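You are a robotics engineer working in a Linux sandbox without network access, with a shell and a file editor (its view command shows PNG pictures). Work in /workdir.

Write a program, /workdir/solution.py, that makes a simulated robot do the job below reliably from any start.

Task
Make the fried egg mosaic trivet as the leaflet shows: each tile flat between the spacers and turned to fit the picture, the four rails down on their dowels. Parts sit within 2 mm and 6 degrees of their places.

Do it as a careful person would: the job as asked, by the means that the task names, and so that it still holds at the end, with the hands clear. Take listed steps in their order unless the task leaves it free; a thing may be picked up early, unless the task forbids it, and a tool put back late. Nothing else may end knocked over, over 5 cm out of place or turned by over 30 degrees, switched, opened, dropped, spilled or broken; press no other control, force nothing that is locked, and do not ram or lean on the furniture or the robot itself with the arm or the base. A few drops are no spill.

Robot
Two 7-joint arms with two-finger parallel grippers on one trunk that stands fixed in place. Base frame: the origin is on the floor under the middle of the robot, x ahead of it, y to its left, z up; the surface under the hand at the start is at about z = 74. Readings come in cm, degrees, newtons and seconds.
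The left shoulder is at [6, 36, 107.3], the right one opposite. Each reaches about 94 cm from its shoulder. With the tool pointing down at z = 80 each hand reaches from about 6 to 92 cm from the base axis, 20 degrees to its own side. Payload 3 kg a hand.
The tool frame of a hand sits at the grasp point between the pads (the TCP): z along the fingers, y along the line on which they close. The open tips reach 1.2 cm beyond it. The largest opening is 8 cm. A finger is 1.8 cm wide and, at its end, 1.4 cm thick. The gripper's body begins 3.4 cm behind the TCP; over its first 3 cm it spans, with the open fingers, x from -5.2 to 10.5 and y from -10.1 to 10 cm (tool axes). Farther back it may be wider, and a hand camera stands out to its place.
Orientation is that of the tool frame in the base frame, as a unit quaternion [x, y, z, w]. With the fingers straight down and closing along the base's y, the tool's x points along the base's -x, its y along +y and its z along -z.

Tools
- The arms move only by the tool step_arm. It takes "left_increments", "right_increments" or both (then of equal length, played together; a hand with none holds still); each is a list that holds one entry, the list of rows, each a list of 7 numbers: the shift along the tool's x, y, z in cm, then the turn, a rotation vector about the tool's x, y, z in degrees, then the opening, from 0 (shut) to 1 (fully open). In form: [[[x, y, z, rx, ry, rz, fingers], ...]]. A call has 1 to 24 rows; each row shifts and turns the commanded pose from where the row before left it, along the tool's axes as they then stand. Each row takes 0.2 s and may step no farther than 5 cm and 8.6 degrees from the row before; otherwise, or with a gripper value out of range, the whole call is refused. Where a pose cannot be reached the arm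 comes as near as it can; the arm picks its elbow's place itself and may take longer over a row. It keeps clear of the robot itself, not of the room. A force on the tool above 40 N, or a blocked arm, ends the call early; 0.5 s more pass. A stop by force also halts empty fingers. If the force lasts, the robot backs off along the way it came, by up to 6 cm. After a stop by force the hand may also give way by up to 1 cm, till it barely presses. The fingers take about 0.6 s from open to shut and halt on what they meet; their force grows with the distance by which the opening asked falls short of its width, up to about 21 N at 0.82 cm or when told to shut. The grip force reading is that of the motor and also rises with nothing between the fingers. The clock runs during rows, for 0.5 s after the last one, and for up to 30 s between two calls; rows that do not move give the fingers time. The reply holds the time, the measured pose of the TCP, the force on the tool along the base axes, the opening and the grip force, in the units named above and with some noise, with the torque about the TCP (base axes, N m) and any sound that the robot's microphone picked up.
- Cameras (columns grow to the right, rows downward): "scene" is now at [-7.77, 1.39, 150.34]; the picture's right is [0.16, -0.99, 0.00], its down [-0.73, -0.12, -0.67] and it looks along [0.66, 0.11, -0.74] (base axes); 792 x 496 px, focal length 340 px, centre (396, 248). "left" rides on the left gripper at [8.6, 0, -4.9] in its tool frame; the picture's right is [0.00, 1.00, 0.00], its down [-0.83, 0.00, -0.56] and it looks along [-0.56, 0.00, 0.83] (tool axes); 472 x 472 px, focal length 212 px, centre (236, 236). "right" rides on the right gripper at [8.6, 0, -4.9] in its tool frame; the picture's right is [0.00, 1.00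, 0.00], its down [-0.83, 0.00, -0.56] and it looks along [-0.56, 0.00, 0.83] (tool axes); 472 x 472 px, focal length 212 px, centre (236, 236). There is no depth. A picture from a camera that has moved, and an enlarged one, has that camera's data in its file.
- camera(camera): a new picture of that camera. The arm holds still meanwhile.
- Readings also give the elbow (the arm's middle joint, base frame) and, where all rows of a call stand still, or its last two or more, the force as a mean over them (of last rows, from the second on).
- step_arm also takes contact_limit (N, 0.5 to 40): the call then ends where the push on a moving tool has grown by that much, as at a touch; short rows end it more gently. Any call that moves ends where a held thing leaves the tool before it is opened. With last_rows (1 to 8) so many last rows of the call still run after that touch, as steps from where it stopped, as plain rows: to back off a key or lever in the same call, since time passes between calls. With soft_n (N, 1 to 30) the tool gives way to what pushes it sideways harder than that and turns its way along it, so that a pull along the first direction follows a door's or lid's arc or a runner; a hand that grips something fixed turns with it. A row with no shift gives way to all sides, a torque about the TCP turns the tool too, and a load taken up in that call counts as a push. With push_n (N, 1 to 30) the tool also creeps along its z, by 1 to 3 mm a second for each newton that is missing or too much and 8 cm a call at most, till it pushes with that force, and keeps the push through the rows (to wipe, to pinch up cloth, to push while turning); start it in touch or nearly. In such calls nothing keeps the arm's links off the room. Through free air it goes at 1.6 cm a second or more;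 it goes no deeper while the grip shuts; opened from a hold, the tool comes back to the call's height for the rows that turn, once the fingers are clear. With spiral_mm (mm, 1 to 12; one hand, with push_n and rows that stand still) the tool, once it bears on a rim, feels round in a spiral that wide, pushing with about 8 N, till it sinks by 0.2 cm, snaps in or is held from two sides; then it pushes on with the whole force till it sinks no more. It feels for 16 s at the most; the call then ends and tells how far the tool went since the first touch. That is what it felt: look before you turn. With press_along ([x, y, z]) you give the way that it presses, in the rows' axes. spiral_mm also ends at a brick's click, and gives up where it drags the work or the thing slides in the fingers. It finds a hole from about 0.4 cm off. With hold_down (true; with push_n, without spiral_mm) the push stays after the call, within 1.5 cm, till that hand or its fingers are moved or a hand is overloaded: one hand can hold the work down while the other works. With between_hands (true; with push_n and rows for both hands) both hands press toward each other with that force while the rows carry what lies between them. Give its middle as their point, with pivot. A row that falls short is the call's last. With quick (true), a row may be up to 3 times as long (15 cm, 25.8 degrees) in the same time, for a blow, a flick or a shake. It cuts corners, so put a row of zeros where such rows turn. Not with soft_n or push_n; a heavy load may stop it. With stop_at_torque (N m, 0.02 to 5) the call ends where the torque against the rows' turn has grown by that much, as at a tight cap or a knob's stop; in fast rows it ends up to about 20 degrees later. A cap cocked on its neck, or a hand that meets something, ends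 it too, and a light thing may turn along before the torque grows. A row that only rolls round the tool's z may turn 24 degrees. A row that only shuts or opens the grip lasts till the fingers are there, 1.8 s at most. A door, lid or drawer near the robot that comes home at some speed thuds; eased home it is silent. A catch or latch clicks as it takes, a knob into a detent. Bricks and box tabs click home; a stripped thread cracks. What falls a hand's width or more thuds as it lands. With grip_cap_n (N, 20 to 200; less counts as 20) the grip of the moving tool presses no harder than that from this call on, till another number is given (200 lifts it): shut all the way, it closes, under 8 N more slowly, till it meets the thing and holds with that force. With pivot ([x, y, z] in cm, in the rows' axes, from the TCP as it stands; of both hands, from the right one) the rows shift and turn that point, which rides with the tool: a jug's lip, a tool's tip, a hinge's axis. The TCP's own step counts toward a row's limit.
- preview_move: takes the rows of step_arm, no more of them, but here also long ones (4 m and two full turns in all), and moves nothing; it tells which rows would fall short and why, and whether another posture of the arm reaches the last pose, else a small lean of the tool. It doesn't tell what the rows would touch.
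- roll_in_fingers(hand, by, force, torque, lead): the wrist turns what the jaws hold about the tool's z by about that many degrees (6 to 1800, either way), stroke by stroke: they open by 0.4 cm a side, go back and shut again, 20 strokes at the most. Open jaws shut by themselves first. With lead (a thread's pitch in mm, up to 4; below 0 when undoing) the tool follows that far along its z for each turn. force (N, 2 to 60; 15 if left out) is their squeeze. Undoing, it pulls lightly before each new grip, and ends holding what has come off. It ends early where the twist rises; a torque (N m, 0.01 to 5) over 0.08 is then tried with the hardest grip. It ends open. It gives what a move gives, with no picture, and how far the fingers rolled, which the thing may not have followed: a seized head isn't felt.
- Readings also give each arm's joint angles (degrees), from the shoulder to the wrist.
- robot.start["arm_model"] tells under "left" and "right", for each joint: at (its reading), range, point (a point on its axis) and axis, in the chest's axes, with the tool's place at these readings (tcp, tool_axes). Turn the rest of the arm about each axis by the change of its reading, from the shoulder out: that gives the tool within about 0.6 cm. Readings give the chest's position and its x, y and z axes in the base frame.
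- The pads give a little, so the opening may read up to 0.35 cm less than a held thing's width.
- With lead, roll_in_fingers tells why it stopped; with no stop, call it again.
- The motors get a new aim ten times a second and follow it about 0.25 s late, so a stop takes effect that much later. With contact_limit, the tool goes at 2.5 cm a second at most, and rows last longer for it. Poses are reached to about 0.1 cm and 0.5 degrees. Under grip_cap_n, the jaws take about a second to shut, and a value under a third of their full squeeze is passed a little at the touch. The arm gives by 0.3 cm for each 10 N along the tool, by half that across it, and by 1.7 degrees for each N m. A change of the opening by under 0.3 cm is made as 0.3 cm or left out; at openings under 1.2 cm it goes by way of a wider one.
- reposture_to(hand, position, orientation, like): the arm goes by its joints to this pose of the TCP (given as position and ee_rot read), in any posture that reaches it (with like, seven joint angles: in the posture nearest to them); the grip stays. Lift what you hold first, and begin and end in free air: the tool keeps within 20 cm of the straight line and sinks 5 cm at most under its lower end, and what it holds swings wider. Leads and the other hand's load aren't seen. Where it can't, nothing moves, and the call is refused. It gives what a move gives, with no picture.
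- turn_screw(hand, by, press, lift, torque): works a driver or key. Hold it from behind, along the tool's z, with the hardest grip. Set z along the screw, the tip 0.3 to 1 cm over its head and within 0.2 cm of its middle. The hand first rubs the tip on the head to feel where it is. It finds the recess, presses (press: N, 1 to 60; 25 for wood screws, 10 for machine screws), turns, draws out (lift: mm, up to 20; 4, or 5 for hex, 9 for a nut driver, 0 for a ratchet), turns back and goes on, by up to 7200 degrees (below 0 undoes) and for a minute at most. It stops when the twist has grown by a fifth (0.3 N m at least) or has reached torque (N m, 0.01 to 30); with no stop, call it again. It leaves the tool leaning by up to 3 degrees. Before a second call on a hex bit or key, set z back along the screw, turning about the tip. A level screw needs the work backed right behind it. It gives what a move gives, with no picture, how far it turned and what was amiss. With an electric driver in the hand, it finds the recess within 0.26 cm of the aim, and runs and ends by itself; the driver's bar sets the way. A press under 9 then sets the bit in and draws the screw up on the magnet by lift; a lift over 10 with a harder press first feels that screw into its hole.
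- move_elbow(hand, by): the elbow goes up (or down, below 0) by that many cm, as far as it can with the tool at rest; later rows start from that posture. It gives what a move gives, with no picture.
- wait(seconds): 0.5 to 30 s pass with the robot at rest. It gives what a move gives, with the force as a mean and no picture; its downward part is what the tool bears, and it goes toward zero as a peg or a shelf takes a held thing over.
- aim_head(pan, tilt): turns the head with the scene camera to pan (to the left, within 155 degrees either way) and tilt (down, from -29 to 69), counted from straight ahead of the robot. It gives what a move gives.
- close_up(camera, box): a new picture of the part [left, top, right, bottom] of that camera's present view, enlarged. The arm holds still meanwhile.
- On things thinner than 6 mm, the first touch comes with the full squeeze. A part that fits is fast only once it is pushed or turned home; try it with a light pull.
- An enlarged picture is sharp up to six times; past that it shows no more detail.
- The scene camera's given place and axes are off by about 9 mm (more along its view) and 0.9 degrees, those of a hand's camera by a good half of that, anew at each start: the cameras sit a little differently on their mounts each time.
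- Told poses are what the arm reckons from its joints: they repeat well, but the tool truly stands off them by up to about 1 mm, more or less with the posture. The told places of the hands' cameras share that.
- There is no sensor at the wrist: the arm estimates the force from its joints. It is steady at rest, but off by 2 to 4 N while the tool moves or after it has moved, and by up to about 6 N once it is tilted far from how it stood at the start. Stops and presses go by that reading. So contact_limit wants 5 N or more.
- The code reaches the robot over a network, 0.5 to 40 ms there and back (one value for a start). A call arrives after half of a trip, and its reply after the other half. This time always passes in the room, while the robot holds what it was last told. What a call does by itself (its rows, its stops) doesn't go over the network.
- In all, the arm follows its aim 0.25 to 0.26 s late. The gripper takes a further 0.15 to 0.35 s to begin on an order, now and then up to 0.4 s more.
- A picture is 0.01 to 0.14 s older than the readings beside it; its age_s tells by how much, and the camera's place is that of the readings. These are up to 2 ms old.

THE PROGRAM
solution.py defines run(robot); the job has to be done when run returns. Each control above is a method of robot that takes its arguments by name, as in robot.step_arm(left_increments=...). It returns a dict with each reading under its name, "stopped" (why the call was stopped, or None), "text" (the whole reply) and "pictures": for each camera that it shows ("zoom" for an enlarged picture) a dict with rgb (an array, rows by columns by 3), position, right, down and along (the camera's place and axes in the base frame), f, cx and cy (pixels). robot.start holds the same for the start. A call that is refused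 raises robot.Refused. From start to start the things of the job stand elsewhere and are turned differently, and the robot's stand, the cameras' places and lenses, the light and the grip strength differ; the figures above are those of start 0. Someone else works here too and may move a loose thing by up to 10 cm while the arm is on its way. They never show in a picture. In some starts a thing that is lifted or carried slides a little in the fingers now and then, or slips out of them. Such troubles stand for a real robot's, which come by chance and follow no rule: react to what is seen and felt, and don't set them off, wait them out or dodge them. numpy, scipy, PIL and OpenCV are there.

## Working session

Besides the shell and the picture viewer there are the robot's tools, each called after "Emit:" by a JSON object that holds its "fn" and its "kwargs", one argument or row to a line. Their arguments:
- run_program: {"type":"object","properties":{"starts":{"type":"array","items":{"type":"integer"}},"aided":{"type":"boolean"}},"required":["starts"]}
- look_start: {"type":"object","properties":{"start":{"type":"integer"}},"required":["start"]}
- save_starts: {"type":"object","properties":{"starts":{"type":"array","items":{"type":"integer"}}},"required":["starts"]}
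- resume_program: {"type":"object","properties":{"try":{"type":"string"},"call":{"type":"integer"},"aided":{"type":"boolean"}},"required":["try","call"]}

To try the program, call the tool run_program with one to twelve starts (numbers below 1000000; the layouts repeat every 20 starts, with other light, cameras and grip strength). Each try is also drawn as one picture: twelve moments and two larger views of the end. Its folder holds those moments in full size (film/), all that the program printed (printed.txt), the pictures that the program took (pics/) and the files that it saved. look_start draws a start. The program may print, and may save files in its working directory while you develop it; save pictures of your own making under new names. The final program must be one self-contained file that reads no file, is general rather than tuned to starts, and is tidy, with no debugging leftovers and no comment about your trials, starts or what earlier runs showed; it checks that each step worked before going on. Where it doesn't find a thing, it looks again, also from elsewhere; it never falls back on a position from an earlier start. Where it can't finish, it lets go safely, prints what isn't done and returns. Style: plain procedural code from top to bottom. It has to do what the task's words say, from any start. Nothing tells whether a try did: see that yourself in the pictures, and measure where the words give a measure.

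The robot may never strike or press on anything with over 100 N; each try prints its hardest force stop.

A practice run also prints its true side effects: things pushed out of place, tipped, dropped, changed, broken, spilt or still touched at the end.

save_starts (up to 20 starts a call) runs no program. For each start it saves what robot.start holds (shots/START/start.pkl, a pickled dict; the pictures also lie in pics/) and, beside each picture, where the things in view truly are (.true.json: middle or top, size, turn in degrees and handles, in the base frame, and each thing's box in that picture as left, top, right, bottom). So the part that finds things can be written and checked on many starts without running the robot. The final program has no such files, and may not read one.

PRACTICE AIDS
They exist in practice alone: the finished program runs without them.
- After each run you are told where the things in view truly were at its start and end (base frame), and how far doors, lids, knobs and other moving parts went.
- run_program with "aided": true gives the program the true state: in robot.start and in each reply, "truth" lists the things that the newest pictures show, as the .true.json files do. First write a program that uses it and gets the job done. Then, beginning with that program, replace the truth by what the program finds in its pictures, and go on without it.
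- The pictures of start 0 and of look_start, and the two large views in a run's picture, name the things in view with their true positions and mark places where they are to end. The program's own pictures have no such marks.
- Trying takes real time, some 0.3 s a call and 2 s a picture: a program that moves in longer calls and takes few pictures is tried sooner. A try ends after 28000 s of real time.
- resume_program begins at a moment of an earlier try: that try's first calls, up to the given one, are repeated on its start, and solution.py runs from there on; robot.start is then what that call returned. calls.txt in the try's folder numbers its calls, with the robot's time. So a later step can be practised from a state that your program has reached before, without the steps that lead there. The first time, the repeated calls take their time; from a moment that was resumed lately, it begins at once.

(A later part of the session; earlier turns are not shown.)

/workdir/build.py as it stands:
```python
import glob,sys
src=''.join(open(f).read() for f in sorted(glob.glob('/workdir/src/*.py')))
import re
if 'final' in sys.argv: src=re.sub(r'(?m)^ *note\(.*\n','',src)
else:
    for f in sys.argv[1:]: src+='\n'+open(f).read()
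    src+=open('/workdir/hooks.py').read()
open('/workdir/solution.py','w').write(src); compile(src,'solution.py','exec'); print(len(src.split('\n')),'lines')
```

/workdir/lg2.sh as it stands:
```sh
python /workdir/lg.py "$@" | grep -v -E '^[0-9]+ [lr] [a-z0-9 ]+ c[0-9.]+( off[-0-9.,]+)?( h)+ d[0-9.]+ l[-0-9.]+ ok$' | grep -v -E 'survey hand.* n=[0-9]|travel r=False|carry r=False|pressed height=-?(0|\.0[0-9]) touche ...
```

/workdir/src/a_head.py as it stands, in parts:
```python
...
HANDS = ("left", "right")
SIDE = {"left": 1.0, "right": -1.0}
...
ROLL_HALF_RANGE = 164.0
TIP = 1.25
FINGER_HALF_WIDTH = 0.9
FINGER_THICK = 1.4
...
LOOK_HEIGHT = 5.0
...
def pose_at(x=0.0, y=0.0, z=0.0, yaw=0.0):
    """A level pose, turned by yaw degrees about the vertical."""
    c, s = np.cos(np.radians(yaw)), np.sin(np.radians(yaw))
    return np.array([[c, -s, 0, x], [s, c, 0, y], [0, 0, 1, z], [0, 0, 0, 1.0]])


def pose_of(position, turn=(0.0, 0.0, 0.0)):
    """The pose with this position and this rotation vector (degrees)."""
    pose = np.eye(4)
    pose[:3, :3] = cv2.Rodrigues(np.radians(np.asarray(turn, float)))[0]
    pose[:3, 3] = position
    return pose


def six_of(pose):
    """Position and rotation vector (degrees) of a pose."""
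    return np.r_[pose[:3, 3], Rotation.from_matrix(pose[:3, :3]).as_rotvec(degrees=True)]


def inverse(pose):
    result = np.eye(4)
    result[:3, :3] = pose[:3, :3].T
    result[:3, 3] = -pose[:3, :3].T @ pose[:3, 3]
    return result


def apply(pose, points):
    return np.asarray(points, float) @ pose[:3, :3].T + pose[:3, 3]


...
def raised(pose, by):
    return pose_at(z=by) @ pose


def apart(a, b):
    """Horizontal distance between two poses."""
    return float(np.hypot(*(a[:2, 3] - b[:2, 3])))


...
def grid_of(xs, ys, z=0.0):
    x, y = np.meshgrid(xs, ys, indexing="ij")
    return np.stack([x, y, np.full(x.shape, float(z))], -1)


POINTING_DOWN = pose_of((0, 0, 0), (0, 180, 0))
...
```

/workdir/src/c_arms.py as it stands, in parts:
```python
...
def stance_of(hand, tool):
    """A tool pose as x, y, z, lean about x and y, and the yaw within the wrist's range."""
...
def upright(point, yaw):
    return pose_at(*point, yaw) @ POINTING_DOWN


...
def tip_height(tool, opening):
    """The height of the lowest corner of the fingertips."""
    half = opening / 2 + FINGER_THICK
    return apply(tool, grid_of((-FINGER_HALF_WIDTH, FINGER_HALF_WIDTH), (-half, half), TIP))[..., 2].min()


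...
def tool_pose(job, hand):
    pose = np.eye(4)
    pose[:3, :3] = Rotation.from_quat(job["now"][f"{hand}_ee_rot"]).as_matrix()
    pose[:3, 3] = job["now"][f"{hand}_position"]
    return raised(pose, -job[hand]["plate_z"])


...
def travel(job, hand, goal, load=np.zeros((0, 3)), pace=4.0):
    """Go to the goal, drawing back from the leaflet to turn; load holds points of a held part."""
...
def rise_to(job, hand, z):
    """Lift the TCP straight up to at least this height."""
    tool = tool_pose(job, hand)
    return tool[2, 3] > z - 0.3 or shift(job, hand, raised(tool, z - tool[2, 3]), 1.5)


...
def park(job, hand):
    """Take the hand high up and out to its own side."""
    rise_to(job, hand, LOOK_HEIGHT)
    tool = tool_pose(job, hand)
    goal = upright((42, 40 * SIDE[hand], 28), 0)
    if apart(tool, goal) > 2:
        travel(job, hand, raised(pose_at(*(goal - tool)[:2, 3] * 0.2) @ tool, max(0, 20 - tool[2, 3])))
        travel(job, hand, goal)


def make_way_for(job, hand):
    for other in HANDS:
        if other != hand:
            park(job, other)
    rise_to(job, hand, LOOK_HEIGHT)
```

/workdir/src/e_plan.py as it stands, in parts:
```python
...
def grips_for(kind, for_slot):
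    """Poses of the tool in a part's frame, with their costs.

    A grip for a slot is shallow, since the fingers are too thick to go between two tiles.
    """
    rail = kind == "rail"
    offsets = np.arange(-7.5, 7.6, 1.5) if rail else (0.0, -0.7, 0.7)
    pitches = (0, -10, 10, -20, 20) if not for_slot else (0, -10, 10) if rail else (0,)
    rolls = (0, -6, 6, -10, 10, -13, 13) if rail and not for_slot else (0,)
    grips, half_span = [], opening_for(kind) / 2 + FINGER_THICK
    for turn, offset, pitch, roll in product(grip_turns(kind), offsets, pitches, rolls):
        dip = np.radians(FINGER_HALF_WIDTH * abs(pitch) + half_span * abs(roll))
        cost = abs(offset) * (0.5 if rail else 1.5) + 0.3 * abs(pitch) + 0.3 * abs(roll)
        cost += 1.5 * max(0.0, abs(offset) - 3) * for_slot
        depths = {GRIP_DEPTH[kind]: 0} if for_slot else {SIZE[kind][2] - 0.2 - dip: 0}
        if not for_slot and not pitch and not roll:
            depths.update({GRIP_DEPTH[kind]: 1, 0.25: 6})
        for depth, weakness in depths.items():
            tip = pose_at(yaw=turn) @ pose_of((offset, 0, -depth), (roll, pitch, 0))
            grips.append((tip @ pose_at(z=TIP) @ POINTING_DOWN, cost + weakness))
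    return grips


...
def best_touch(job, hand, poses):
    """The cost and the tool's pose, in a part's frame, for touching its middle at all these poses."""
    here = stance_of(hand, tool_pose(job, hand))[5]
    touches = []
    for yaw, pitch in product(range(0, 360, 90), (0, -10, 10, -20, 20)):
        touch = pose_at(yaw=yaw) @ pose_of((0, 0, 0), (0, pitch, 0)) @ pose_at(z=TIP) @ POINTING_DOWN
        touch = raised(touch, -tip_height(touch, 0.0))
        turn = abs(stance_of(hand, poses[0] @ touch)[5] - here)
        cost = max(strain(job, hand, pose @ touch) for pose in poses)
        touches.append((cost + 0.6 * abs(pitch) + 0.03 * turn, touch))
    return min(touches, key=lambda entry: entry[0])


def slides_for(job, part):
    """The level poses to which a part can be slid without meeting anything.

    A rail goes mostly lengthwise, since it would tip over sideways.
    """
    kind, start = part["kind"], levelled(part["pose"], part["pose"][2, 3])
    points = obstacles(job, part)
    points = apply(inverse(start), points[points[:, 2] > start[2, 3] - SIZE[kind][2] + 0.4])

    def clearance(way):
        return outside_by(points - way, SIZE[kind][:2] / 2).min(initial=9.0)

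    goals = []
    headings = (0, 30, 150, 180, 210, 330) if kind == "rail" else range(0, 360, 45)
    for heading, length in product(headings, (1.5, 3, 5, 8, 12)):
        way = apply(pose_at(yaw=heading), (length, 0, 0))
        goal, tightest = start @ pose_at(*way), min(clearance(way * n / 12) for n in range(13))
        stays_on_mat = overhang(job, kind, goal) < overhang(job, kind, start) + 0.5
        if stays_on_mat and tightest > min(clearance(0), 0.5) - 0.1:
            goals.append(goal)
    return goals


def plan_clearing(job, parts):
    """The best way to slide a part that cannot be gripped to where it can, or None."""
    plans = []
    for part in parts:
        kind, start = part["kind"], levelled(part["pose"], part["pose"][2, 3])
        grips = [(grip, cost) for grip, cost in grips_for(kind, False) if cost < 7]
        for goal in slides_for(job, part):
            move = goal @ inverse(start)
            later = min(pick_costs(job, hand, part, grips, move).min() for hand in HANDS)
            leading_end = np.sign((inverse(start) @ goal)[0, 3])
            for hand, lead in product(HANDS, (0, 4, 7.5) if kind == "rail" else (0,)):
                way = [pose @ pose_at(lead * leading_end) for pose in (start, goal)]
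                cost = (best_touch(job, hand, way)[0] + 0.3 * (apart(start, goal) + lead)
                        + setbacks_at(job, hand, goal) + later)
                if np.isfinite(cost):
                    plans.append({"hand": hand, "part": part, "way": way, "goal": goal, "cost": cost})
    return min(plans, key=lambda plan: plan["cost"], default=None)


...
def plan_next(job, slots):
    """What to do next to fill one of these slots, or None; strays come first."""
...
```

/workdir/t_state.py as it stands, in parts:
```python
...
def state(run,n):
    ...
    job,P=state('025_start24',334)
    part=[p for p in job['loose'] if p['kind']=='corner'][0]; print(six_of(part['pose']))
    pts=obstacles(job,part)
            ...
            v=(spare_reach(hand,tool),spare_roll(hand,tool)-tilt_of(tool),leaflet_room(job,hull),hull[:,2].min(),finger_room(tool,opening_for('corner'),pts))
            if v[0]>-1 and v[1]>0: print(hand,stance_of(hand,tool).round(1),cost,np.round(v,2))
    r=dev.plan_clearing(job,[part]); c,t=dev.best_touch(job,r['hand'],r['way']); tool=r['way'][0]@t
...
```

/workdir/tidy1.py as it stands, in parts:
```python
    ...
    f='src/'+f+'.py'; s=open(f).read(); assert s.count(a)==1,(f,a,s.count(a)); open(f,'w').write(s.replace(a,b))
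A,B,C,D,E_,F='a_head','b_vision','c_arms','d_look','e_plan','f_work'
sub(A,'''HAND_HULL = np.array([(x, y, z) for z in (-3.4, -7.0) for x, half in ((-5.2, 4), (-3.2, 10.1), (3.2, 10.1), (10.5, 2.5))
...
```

```bash
cd /workdir && sed -i "s/part=\[p for p in job\['loose'\] if p\['kind'\]=='corner'\]\[0\]; print/part=[p for p in job['loose'] if p['kind']=='corner'][0]; part['pose']=pose_at(81.04,-.96,-.3,105.08); print/; s/if v\[0\]>-1 and v\[1\]>0/if v[0]>0.5 and v[1]>0 and v[3]>1/" t_state.py && python t_state.py | head -30
```

```text
[ 81.04  -0.96  -0.3    0.     0.   105.08]
left [  80.6   -1.1    0.5    5.2  -19.3 -164.9] 6.0 [ 1.   50.5  10.47  1.91  0.07]
left [  81.3   -0.9    0.5    5.2  -19.3 -164.9] 7.05 [ 0.5  50.18  9.86  1.91 -0.1 ]
left [  80.    -1.3    0.5    5.2  -19.3 -164.9] 7.05 [ 1.49 50.82 11.07  1.91  0.24]
right [ 80.6  -1.1   0.5   5.2 -19.3 195.1] 6.0 [ 3.25 19.   10.47  1.91  0.07]
right [ 81.3  -0.9   0.5   5.2 -19.3 195.1] 7.05 [ 2.57 18.92  9.86  1.91 -0.1 ]
right [ 80.2  -1.2   0.4   2.6  -9.7 195.1] 4.05 [ 1.16 29.06  9.13  2.83  0.24]
right [ 80.   -1.3   0.5   5.2 -19.3 195.1] 7.05 [ 3.92 19.09 11.07  1.91  0.24]
right [80.2 -1.2  0.4  2.6 -9.7 15.1] 4.05 [ 1.16 98.94 13.03  1.91  0.24]
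[  80.6   -1.1    1.2    5.2  -19.3 -164.9] [[-1.18  1.13 -0.  ]
 [-0.45 -1.57 -0.  ]
 [ 0.45  1.57  0.62]
 [ 1.18 -1.13  0.62]]
```

```bash
cd /workdir && cp -r src tmp/src_025 && cat > ed.py <<'E'
def sub(f,a,b):
    f='/workdir/src/'+f+'.py'; s=open(f).read(); assert s.count(a)==1,(f,a,s.count(a)); open(f,'w').write(s.replace(a,b))
A,B,C,D,P,F='a_head','b_vision','c_arms','d_look','e_plan','f_work'
E
python - <<'E'
from ed import *
sub(A,'''TIP = 1.25
''','''PARKED_AT = np.array([42.0, 40.0, 28.0])
PARKED_JOINTS = [0, -31, 0, 154, 0, 57, 0]
TIP = 1.25
''')
sub(C,'''    """Take the hand high up and out to its own side."""
    rise_to(job, hand, LOOK_HEIGHT)
    tool = tool_pose(job, hand)
    goal = upright((42, 40 * SIDE[hand], 28), 0)
    if apart(tool, goal) > 2:
        travel(job, hand, raised(pose_at(*(goal - tool)[:2, 3] * 0.2) @ tool, max(0, 20 - tool[2, 3])))
        travel(job, hand, goal)


def make_way_for(job, hand):
    for other in HANDS:
        if other != hand:
            park(job, other)
''','''    """Take the hand high up and out to its own side, with the elbow straight up."""
    rise_to(job, hand, LOOK_HEIGHT)
    tool = tool_pose(job, hand)
    goal = upright(PARKED_AT * (1, SIDE[hand], 1), 0)
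    if apart(tool, goal) < 2 and tool[2, 3] > goal[2, 3] - 2:
        return
    travel(job, hand, raised(pose_at(*(goal - tool)[:2, 3] * 0.2) @ tool, max(0, 20 - tool[2, 3])))
    try:
        job["now"] = job["robot"].reposture_to(
            hand=hand, position=raised(goal, job[hand]["plate_z"])[:3, 3].tolist(),
            orientation=Rotation.from_matrix(goal[:3, :3]).as_quat().tolist(), like=PARKED_JOINTS)
    except job["robot"].Refused:
        travel(job, hand, goal)


def make_way_for(job, hand):
    """Park the other arm, and this one too if its elbow has wandered far to the side."""
    for arm in HANDS:
        if arm != hand or abs(job["now"][f"{arm}_joint angles"][2]) > 65:
            park(job, arm)
''')
sub(P,'''        touch = raised(touch, -tip_height(touch, 0.0))
''','''        lowest_edge = apply(touch, (-FINGER_HALF_WIDTH * np.sign(pitch), 0, TIP))
        touch = pose_at(*-lowest_edge) @ touch
''')
sub(P,'''    A rail goes mostly lengthwise, since it would tip over sideways.
''','''    A rail goes mostly lengthwise, since it would tip over sideways.
''')
sub(P,'''    """The best way to slide a part that cannot be gripped to where it can, or None."""
''','''    """The best way to slide a part that cannot be gripped to where it can, or None.

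    A rail is drawn by its front half. A tile is pressed behind its middle, lest it tip up.
    """
''')
sub(P,'''            leading_end = np.sign((inverse(start) @ goal)[0, 3])
            for hand, lead in product(HANDS, (0, 4, 7.5) if kind == "rail" else (0,)):
                way = [pose @ pose_at(lead * leading_end) for pose in (start, goal)]
''','''            heading = (inverse(start) @ goal)[:2, 3] / apart(start, goal)
            front = (np.sign(heading[0]), 0) if kind == "rail" else heading
            for hand, lead in product(HANDS, (0, 4, 7.5) if kind == "rail" else (-0.5,)):
                way = [pose @ pose_at(*np.multiply(lead, front)) for pose in (start, goal)]
''')
sub(P,'''        for depth, weakness in depths.items():
            tip = pose_at(yaw=turn) @ pose_of((offset, 0, -depth), (roll, pitch, 0))
            grips.append((tip @ pose_at(z=TIP) @ POINTING_DOWN, cost + weakness))
''','''        for (depth, weakness), aside in product(depths.items(), (0,) if for_slot or roll else (0, -0.3, 0.3)):
            tip = pose_at(yaw=turn) @ pose_of((offset, aside, -depth), (roll, pitch, 0))
            grips.append((tip @ pose_at(z=TIP) @ POINTING_DOWN, cost + weakness + 10 * abs(aside)))
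''')
E
cat > t_x.py <<'E'
from t_state import *
job,P=state('025_start24',334)
part=[p for p in job['loose'] if p['kind']=='corner'][0]; part['pose']=pose_at(81.04,-.96,-.3,105.08)
slots=[s for s in job['steps'][3] if not s['filled']]
t=time.time(); r=dev.plan_next(job,slots); print(r['hand'],r['cost'],six_of(r['grip']@POINTING_DOWN).round(2),time.time()-t)
r=dev.plan_clearing(job,[part]); c,t=dev.best_touch(job,r['hand'],r['way']); tool=r['way'][0]@t
tips=apply(tool,grid_of((-.9,.9),(-1.4,1.4),TIP)).reshape(-1,3); print(r['hand'],r['cost'],stance_of(r['hand'],tool).round(1),six_of(r['goal']).round(1),(tips-part['pose'][:3,3]).round(2).tolist())
for p in (-20,0,20):
    touch = pose_of((0, 0, 0), (0, p, 0)) @ pose_at(z=TIP) @ POINTING_DOWN
    print(p,apply(touch,(-FINGER_HALF_WIDTH*np.sign(p),0,TIP)).round(2),round(tip_height(touch,0),2))
E
python t_x.py
```

```text
right 18.536649406707067 [ -0.3    0.92   0.69  -7.85  -7.85 -89.75] 0.6105866432189941
right 26.329650378431637 [ 81.9  -0.7   1.2   5.2 -19.3 195.1] [ 73.3  -3.   -0.3   0.    0.  105.1] [[0.12, 1.48, -0.0], [0.85, -1.22, -0.0], [1.75, 1.92, 0.62], [2.48, -0.78, 0.62]]
-20 [-0.85  0.   -0.31] -0.31
0 [0. 0. 0.] 0.0
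20 [ 0.85  0.   -0.31] -0.31
```

```bash
cd /workdir && python build.py && timeout 300 python t_plan.py none 1 | tr '\n' ';'; cat > jp.py <<'E'
import numpy as np, cv2, sys, glob
runs=sorted(r for a in sys.argv[1:] for r in glob.glob('runs/'+a))
for run in runs:
    J=np.loadtxt(f'{run}/joints.txt'); o=[]
    for h in (0,1):
        q=J[:,1+13*h:14+13*h]; o.append(f"j1 {q[:,0].min():.0f}..{q[:,0].max():.0f} j2 {q[:,1].min():.0f}..{q[:,1].max():.0f} j3 {q[:,2].min():.0f}..{q[:,2].max():.0f} el {q[:,9].min():.0f}")
    print(run[5:],' | '.join(o))
E
```

```text
1942 lines
0 0  ...............R(7)....R(21). 3s;2 0  ...................d(8) 5s;3 0  ...................d(9) 5s;4 0  ...........R(7)...R(6).R(17)...R(4).R(18). 7s;5 0  .................... 2s;6 0  ...................R(12). 5s;7 0  ...................d(8) 4s;8 0  .................... 1s;9 0  ...............R(6)....R(15). 4s;11 0  .................... 2s;12 0  .................... 1s;13 0  ...............R(8)....R(20). 3s;14 0  ...............R(6)....R(18). 4s;15 0  ...................R(14). 3s;16 0  ...................d(10) 4s;17 0  .................... 1s;18 0  ...................d(10) 3s;19 0  .................... 1s;0 of 18;
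```

Emit:
{"fn": "run_program", "kwargs": {
  "starts": [24,25,30,33]
}}

```text
start 24: the program ran to its end; ended at 677 s after 495 calls; force stops 0; side effects: none; picture: runs/026_start24/film.png
truly, at the start (base frame, cm): trivet base middle [72.4, 13.0, 75.9], turned -93.0 degrees; yolk tile middle [60.0, 36.6, 75.2], turned -93.0 degrees; edge tile middle [74.6, 28.4, 75.2], turned 174.0 degrees; edge tile middle [65.6, -2.2, 75.2], turned -97.0 degrees; corner tile middle [73.1, -2.6, 75.2], turned 1.0 degrees; frame rail middle [57.4, 13.7, 75.4], turned -93.0 degrees; yolk tile middle [67.5, 36.3, 75.2], turned -94.0 degrees; edge tile middle [80.3, -10.4, 75.2], turned -92.0 degrees; edge tile middle [75.0, 35.9, 75.2], turned -2.0 degrees; corner tile middle [72.8, -10.0, 75.2], turned 2.0 degrees; frame rail middle [85.6, 12.4, 75.4], turned -93.0 degrees; yolk tile middle [67.1, 28.8, 75.2], turned 83.0 degrees; edge tile middle [57.8, -9.3, 75.2], turned 175.0 degrees; edge tile middle [59.2, -1.1, 75.2], turned 25.0 degrees; corner tile middle [65.3, -9.7, 75.2], turned -4.0 degrees; frame rail middle [71.9, 44.6, 75.4], turned -3.0 degrees
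truly, at the end (base frame, cm): trivet base middle [72.4, 13.0, 75.9], turned -93.0 degrees; yolk tile middle [70.3, 11.2, 76.4], turned 177.0 degrees; edge tile middle [78.5, 14.7, 76.4], turned -93.0 degrees; edge tile middle [70.7, 19.2, 76.4], turned -3.0 degrees; corner tile middle [66.8, 19.4, 76.4], turned 87.0 degrees; frame rail middle [63.4, 12.7, 76.6], turned -93.0 degrees; yolk tile middle [70.6, 15.2, 76.4], turned 87.0 degrees; edge tile middle [70.1, 7.1, 76.4], turned 177.0 degrees; edge tile middle [74.7, 19.0, 76.4], turned -3.0 degrees; corner tile middle [78.7, 18.8, 76.4], turned -3.0 degrees; frame rail middle [81.4, 13.4, 76.6], turned -93.0 degrees; yolk tile middle [74.5, 14.9, 76.4], turned -3.0 degrees; edge tile middle [74.1, 7.0, 76.4], turned 177.0 degrees; edge tile middle [66.3, 11.3, 76.4], turned 87.0 degrees; corner tile middle [66.1, 7.4, 76.4], turned 178.0 degrees; frame rail middle [72.7, 4.0, 76.6], turned -3.0 degrees
The trivet is finished.

start 25: the program ran to its end; ended at 628 s after 461 calls; force stops 0; side effects: none; picture: runs/026_start25/film.png
truly, at the start (base frame, cm): trivet base middle [51.8, 13.8, 75.9], turned -92.0 degrees; yolk tile middle [38.4, 35.7, 75.2], turned 4.0 degrees; edge tile middle [53.9, 29.2, 75.2], turned 175.0 degrees; edge tile middle [45.2, -1.5, 75.2], turned -96.0 degrees; corner tile middle [52.7, -1.7, 75.2], turned 2.0 degrees; frame rail middle [36.8, 14.4, 75.4], turned -92.0 degrees; yolk tile middle [46.7, 37.0, 75.2], turned -93.0 degrees; edge tile middle [59.9, -9.5, 75.2], turned -91.0 degrees; edge tile middle [55.4, 34.8, 75.2], turned -76.0 degrees; corner tile middle [52.4, -9.2, 75.2], turned 3.0 degrees; frame rail middle [65.0, 13.3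, 75.4], turned -92.0 degrees; yolk tile middle [46.4, 28.3, 75.2], turned -172.0 degrees; edge tile middle [37.4, -8.7, 75.2], turned 175.0 degrees; edge tile middle [37.7, -1.2, 75.2], turned -8.0 degrees; corner tile middle [44.9, -8.9, 75.2], turned -3.0 degrees; frame rail middle [51.0, 45.4, 75.4], turned -2.0 degrees
truly, at the end (base frame, cm): trivet base middle [48.8, 14.4, 75.9], turned -93.0 degrees; yolk tile middle [50.7, 12.3, 76.4], turned -93.0 degrees; edge tile middle [54.9, 16.1, 76.4], turned -93.0 degrees; edge tile middle [51.1, 20.3, 76.4], turned -3.0 degrees; corner tile middle [55.0, 20.1, 76.4], turned -2.0 degrees; frame rail middle [48.4, 23.4, 76.6], turned 177.0 degrees; yolk tile middle [50.9, 16.3, 76.4], turned -2.0 degrees; edge tile middle [43.0, 16.6, 76.4], turned 88.0 degrees; edge tile middle [46.6, 8.4, 76.4], turned 177.0 degrees; corner tile middle [54.5, 8.1, 76.4], turned -93.0 degrees; frame rail middle [39.8, 14.0, 76.6], turned -93.0 degrees; yolk tile middle [47.0, 16.5, 76.4], turned 87.0 degrees; edge tile middle [50.5, 8.3, 76.4], turned 177.0 degrees; edge tile middle [42.7, 12.6, 76.4], turned 87.0 degrees; corner tile middle [42.6, 8.6, 76.4], turned 178.0 degrees; frame rail middle [57.9, 14.8, 76.6], turned -93.0 degrees
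The trivet is finished.

start 30: the program ran to its end; ended at 660 s after 471 calls; force stops 0; side effects: none; picture: runs/026_start30/film.png
truly, at the start (base frame, cm): trivet base middle [56.8, 3.1, 75.9], turned -90.0 degrees; yolk tile middle [43.4, 26.2, 75.2], turned -91.0 degrees; edge tile middle [58.4, 18.6, 75.2], turned 177.0 degrees; edge tile middle [50.7, -12.3, 75.2], turned -94.0 degrees; corner tile middle [58.2, -12.4, 75.2], turned 3.0 degrees; frame rail middle [41.8, 3.2, 75.4], turned -90.0 degrees; yolk tile middle [50.9, 26.2, 75.2], turned -91.0 degrees; edge tile middle [65.6, -19.9, 75.2], turned -89.0 degrees; edge tile middle [56.6, 27.6, 75.2], turned 8.0 degrees; corner tile middle [58.1, -19.9, 75.2], turned 5.0 degrees; frame rail middle [70.0, 3.0, 75.4], turned -90.0 degrees; yolk tile middle [52.8, 17.3, 75.2], turned 113.0 degrees; edge tile middle [43.1, -19.8, 75.2], turned 177.0 degrees; edge tile middle [44.7, -11.0, 75.2], turned 72.0 degrees; corner tile middle [50.4, -18.4, 75.2], turned 110.0 degrees; frame rail middle [55.0, 34.6, 75.4], turned 0.0 degrees
truly, at the end (base frame, cm): trivet base middle [58.6, 0.6, 75.9], turned -90.0 degrees; yolk tile middle [60.5, -1.4, 76.4], turned -90.0 degrees; edge tile middle [64.6, 2.6, 76.4], turned -90.0 degrees; edge tile middle [60.6, -5.4, 76.4], turned 180.0 degrees; corner tile middle [64.5, -5.5, 76.4], turned -90.0 degrees; frame rail middle [59.3, -8.4, 76.6], turned 0.0 degrees; yolk tile middle [56.6, -1.4, 76.4], turned 180.0 degrees; edge tile middle [52.6, 2.7, 76.4], turned 90.0 degrees; edge tile middle [56.5, -5.4, 76.4], turned 179.0 degrees; corner tile middle [52.6, 6.6, 76.4], turned 90.0 degrees; frame rail middle [67.6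, 1.4, 76.6], turned 90.0 degrees; yolk tile middle [60.6, 2.6, 76.4], turned 0.0 degrees; edge tile middle [60.6, 6.6, 76.4], turned 0.0 degrees; edge tile middle [52.6, -1.4, 76.4], turned 89.0 degrees; corner tile middle [64.6, 6.6, 76.4], turned -1.0 degrees; frame rail middle [49.6, -0.1, 76.6], turned -90.0 degrees
The trivet is finished.

start 33: the program ran to its end; ended at 633 s after 473 calls; force stops 0; side effects: none; picture: runs/026_start33/film.png
truly, at the start (base frame, cm): trivet base middle [68.8, -0.6, 75.9], turned -87.0 degrees; yolk tile middle [54.2, 21.8, 75.2], turned -88.0 degrees; edge tile middle [69.6, 15.0, 75.2], turned 180.0 degrees; edge tile middle [62.3, -16.2, 75.2], turned -160.0 degrees; corner tile middle [71.0, -16.0, 75.2], turned 6.0 degrees; frame rail middle [53.8, -1.2, 75.4], turned -87.0 degrees; yolk tile middle [61.7, 22.1, 75.2], turned -88.0 degrees; edge tile middle [78.8, -23.1, 75.2], turned -86.0 degrees; edge tile middle [69.2, 22.5, 75.2], turned 4.0 degrees; corner tile middle [71.3, -23.5, 75.2], turned 8.0 degrees; frame rail middle [82.0, 0.0, 75.4], turned -87.0 degrees; yolk tile middle [62.8, 16.2, 75.2], turned -27.0 degrees; edge tile middle [58.3, -25.2, 75.2], turned -148.0 degrees; edge tile middle [56.0, -16.7, 75.2], turned -3.0 degrees; corner tile middle [63.8, -23.8, 75.2], turned 1.0 degrees; frame rail middle [65.3, 30.8, 75.4], turned 3.0 degrees
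truly, at the end (base frame, cm): trivet base middle [68.8, -0.5, 75.9], turned -88.0 degrees; yolk tile middle [70.9, -2.4, 76.4], turned -88.0 degrees; edge tile middle [70.5, 5.6, 76.4], turned 3.0 degrees; edge tile middle [71.0, -6.5, 76.4], turned -177.0 degrees; corner tile middle [62.6, 5.2, 76.4], turned 93.0 degrees; frame rail middle [59.9, -1.7, 76.6], turned -87.0 degrees; yolk tile middle [66.9, -2.6, 76.4], turned -178.0 degrees; edge tile middle [67.1, -6.5, 76.4], turned -178.0 degrees; edge tile middle [74.7, 1.7, 76.4], turned -88.0 degrees; corner tile middle [75.1, -6.3, 76.4], turned -87.0 degrees; frame rail middle [77.8, 0.7, 76.6], turned 92.0 degrees; yolk tile middle [70.8, 1.6, 76.4], turned 2.0 degrees; edge tile middle [74.8, -2.3, 76.4], turned -88.0 degrees; edge tile middle [62.8, 1.2, 76.4], turned 93.0 degrees; corner tile middle [63.1, -6.8, 76.4], turned -177.0 degrees; frame rail middle [67.6, 8.4, 76.6], turned 2.0 degrees
The trivet is finished.
```

```bash
cd /workdir && python jp.py '026_*'; cat > lg3.sh <<'E'
sh /workdir/lg2.sh "$@" | grep -v -E "plan_direct r=None|spiral left=\.[0-5]|get_ready r=True.*kinds=cccceeeeeeeerrrryyyy|end real|^ ?h d[.0-9]+ l[.0-9]+ ok$|rail c[0-9.]+( off[-0-9.,]+)?( h)+ d[0-9.]+ l[0-9.]+( SLOT.*)?$|^ SLOT|pressed height=-\.1" | cut -c1-140
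E
sh lg3.sh '026_*'
```

```text
026_start24 j1 -15..26 j2 -31..76 j3 -4..38 el 108 | j1 -16..36 j2 -31..78 j3 -9..42 el 106
026_start25 j1 -46..40 j2 -33..52 j3 -6..63 el 120 | j1 -3..65 j2 -31..43 j3 -20..30 el 125
026_start30 j1 -29..38 j2 -31..54 j3 -4..56 el 119 | j1 -3..68 j2 -31..55 j3 -40..29 el 120
026_start33 j1 -16..35 j2 -31..75 j3 -4..40 el 108 | j1 -8..33 j2 -31..63 j3 -5..38 el 114
== 026_start24
85 l far right yolk c7.86
    86 plan_relay hand=left to=[67.21 29.31 -.30 0 0 87.22] part=[82.90 33.85] grip=[.70 0 .55 0 0 180] cost=7.68
239 r right edge 2 c7.65
    240 plan_relay hand=right to=[65.67 -2.65 -.30 0 0 87.21] part=[80.27 -10.24] grip=[0 0 .55 0 0 -90] cost=7.43
    301 plan_relay hand=right to=[69.64 -2.86 -.30 0 0 -92.74] part=[72.82 -10.08] grip=[0 0 .55 0 0 90] cost=5.50
    337 plan_relay hand=right to=[69.66 -2.83 -.30 0 0 -137.74] part=[81.09 -.93] grip=[0 .92 .69 -7.85 -7.85 -89.75] cost=18.22
417 l left rail c18.59 off-7.72,0 lean0,-10
    420 plan_relay hand=right to=[65.62 -2.65 .10 0 0 -2.86] part=[70.19 -18.15] grip=[0 0 .15 0 0 0] cost=4.23
    457 plan_relay hand=left to=[75.26 28.94 .10 0 0 176.95] part=[85.53 12.34] grip=[0 .28 .72 0 20.38 178.84] cost=15.19
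== 026_start25
    15 survey hand=right n=None mount=[.03 -.50 .70 -.27 .27 -.16] z=76.00 base=[51.74 13.88 0 0 0 -2.18]
173 l left edge 2 c2.00 HELDheld=([.33 .02 .09 -.05 -.31 .33], 1.00) base=([0 -.05 .04 -.12 -.10 .03], .96) d.57 l.54 ok
    412 plan_relay r=None
    412 plan_rescue r=None
    412 plan_clearing r=(left, [36.98 14.39 .09 0 -.01 87.67], [-1.39 2.66], 1.60)
    416 slid z=.05 F=[.30 -2.50 7.10]
    422 spot_stray centre=[35.59 17.05] r=[36.65 15.04 .09 -2.77 -3.30 88.24] score=.99 side=False truth=()
    423 plan_relay hand=left to=[43.74 30.65 .10 0 0 177.24] part=[36.65 15.04] grip=[3.00 .30 .15 0 0 180] cost=11.74
== 026_start30
    15 survey hand=right n=None mount=[.01 -.28 .94 -.27 .26 -.24] z=76.00 base=[56.89 3.09 0 0 0 -.33]
    417 plan_relay r=None
    417 plan_rescue r=None
    417 plan_clearing r=(left, [69.91 3.05 .11 0 0 89.48], [.11 12.00], 8.50)
    423 slid z=.12 F=[-2.20 -1.00 8.00]
    429 spot_stray centre=[70.02 15.05] r=[70.06 14.94 .11 -5.83 -6.30 89.48] score=.80 side=False truth=()
    431 spot_stray centre=[70.02 15.05] r=[70.07 14.91 .08 -6.89 -7.72 89.51] score=.85 side=False truth=()
    431 spot_stray centre=[70.02 15.05] r=[70.07 14.95 .12 -5.96 -6.07 89.39] score=.85 side=False truth=()
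432 l far rail c13.52 off6.00,0
    433 plan_relay hand=left to=[56.83 16.61 .10 0 0 -.45] part=[70.07 14.95] grip=[7.50 0 .15 0 0 180] cost=10.39
== 026_start33
49 l near left yolk c.66
    57 STOP why=in row 1 (left hand): the held thing left the tool at=[76.76 22.78 79.49] F=[0 -1.10 -.30] w=0
    63 spot_stray centre=[76.76 22.78] r=[76.75 23.01 -.34 -2.28 -1.24 -89.09] score=.86 side=False truth=()
216 r right edge 1 c1.45 off0,.70 HELDheld=([.04 -.01 -.12 4.21 -.07 .07], .96) base=([-.05 -.01 -.01 .04 -.10 -.02], .86) h d.31 l-.05 ok
    330 plan_relay hand=right to=[55.43 -17.00 -.30 0 0 2.43] part=[78.44 -15.51] grip=[0 0 .55 0 0 0] cost=6.52
    434 plan_relay hand=left to=[70.21 15.66 .10 0 0 2.30] part=[81.88 .12] grip=[4.50 .22 .59 0 15.69 179.32] cost=18.78
```

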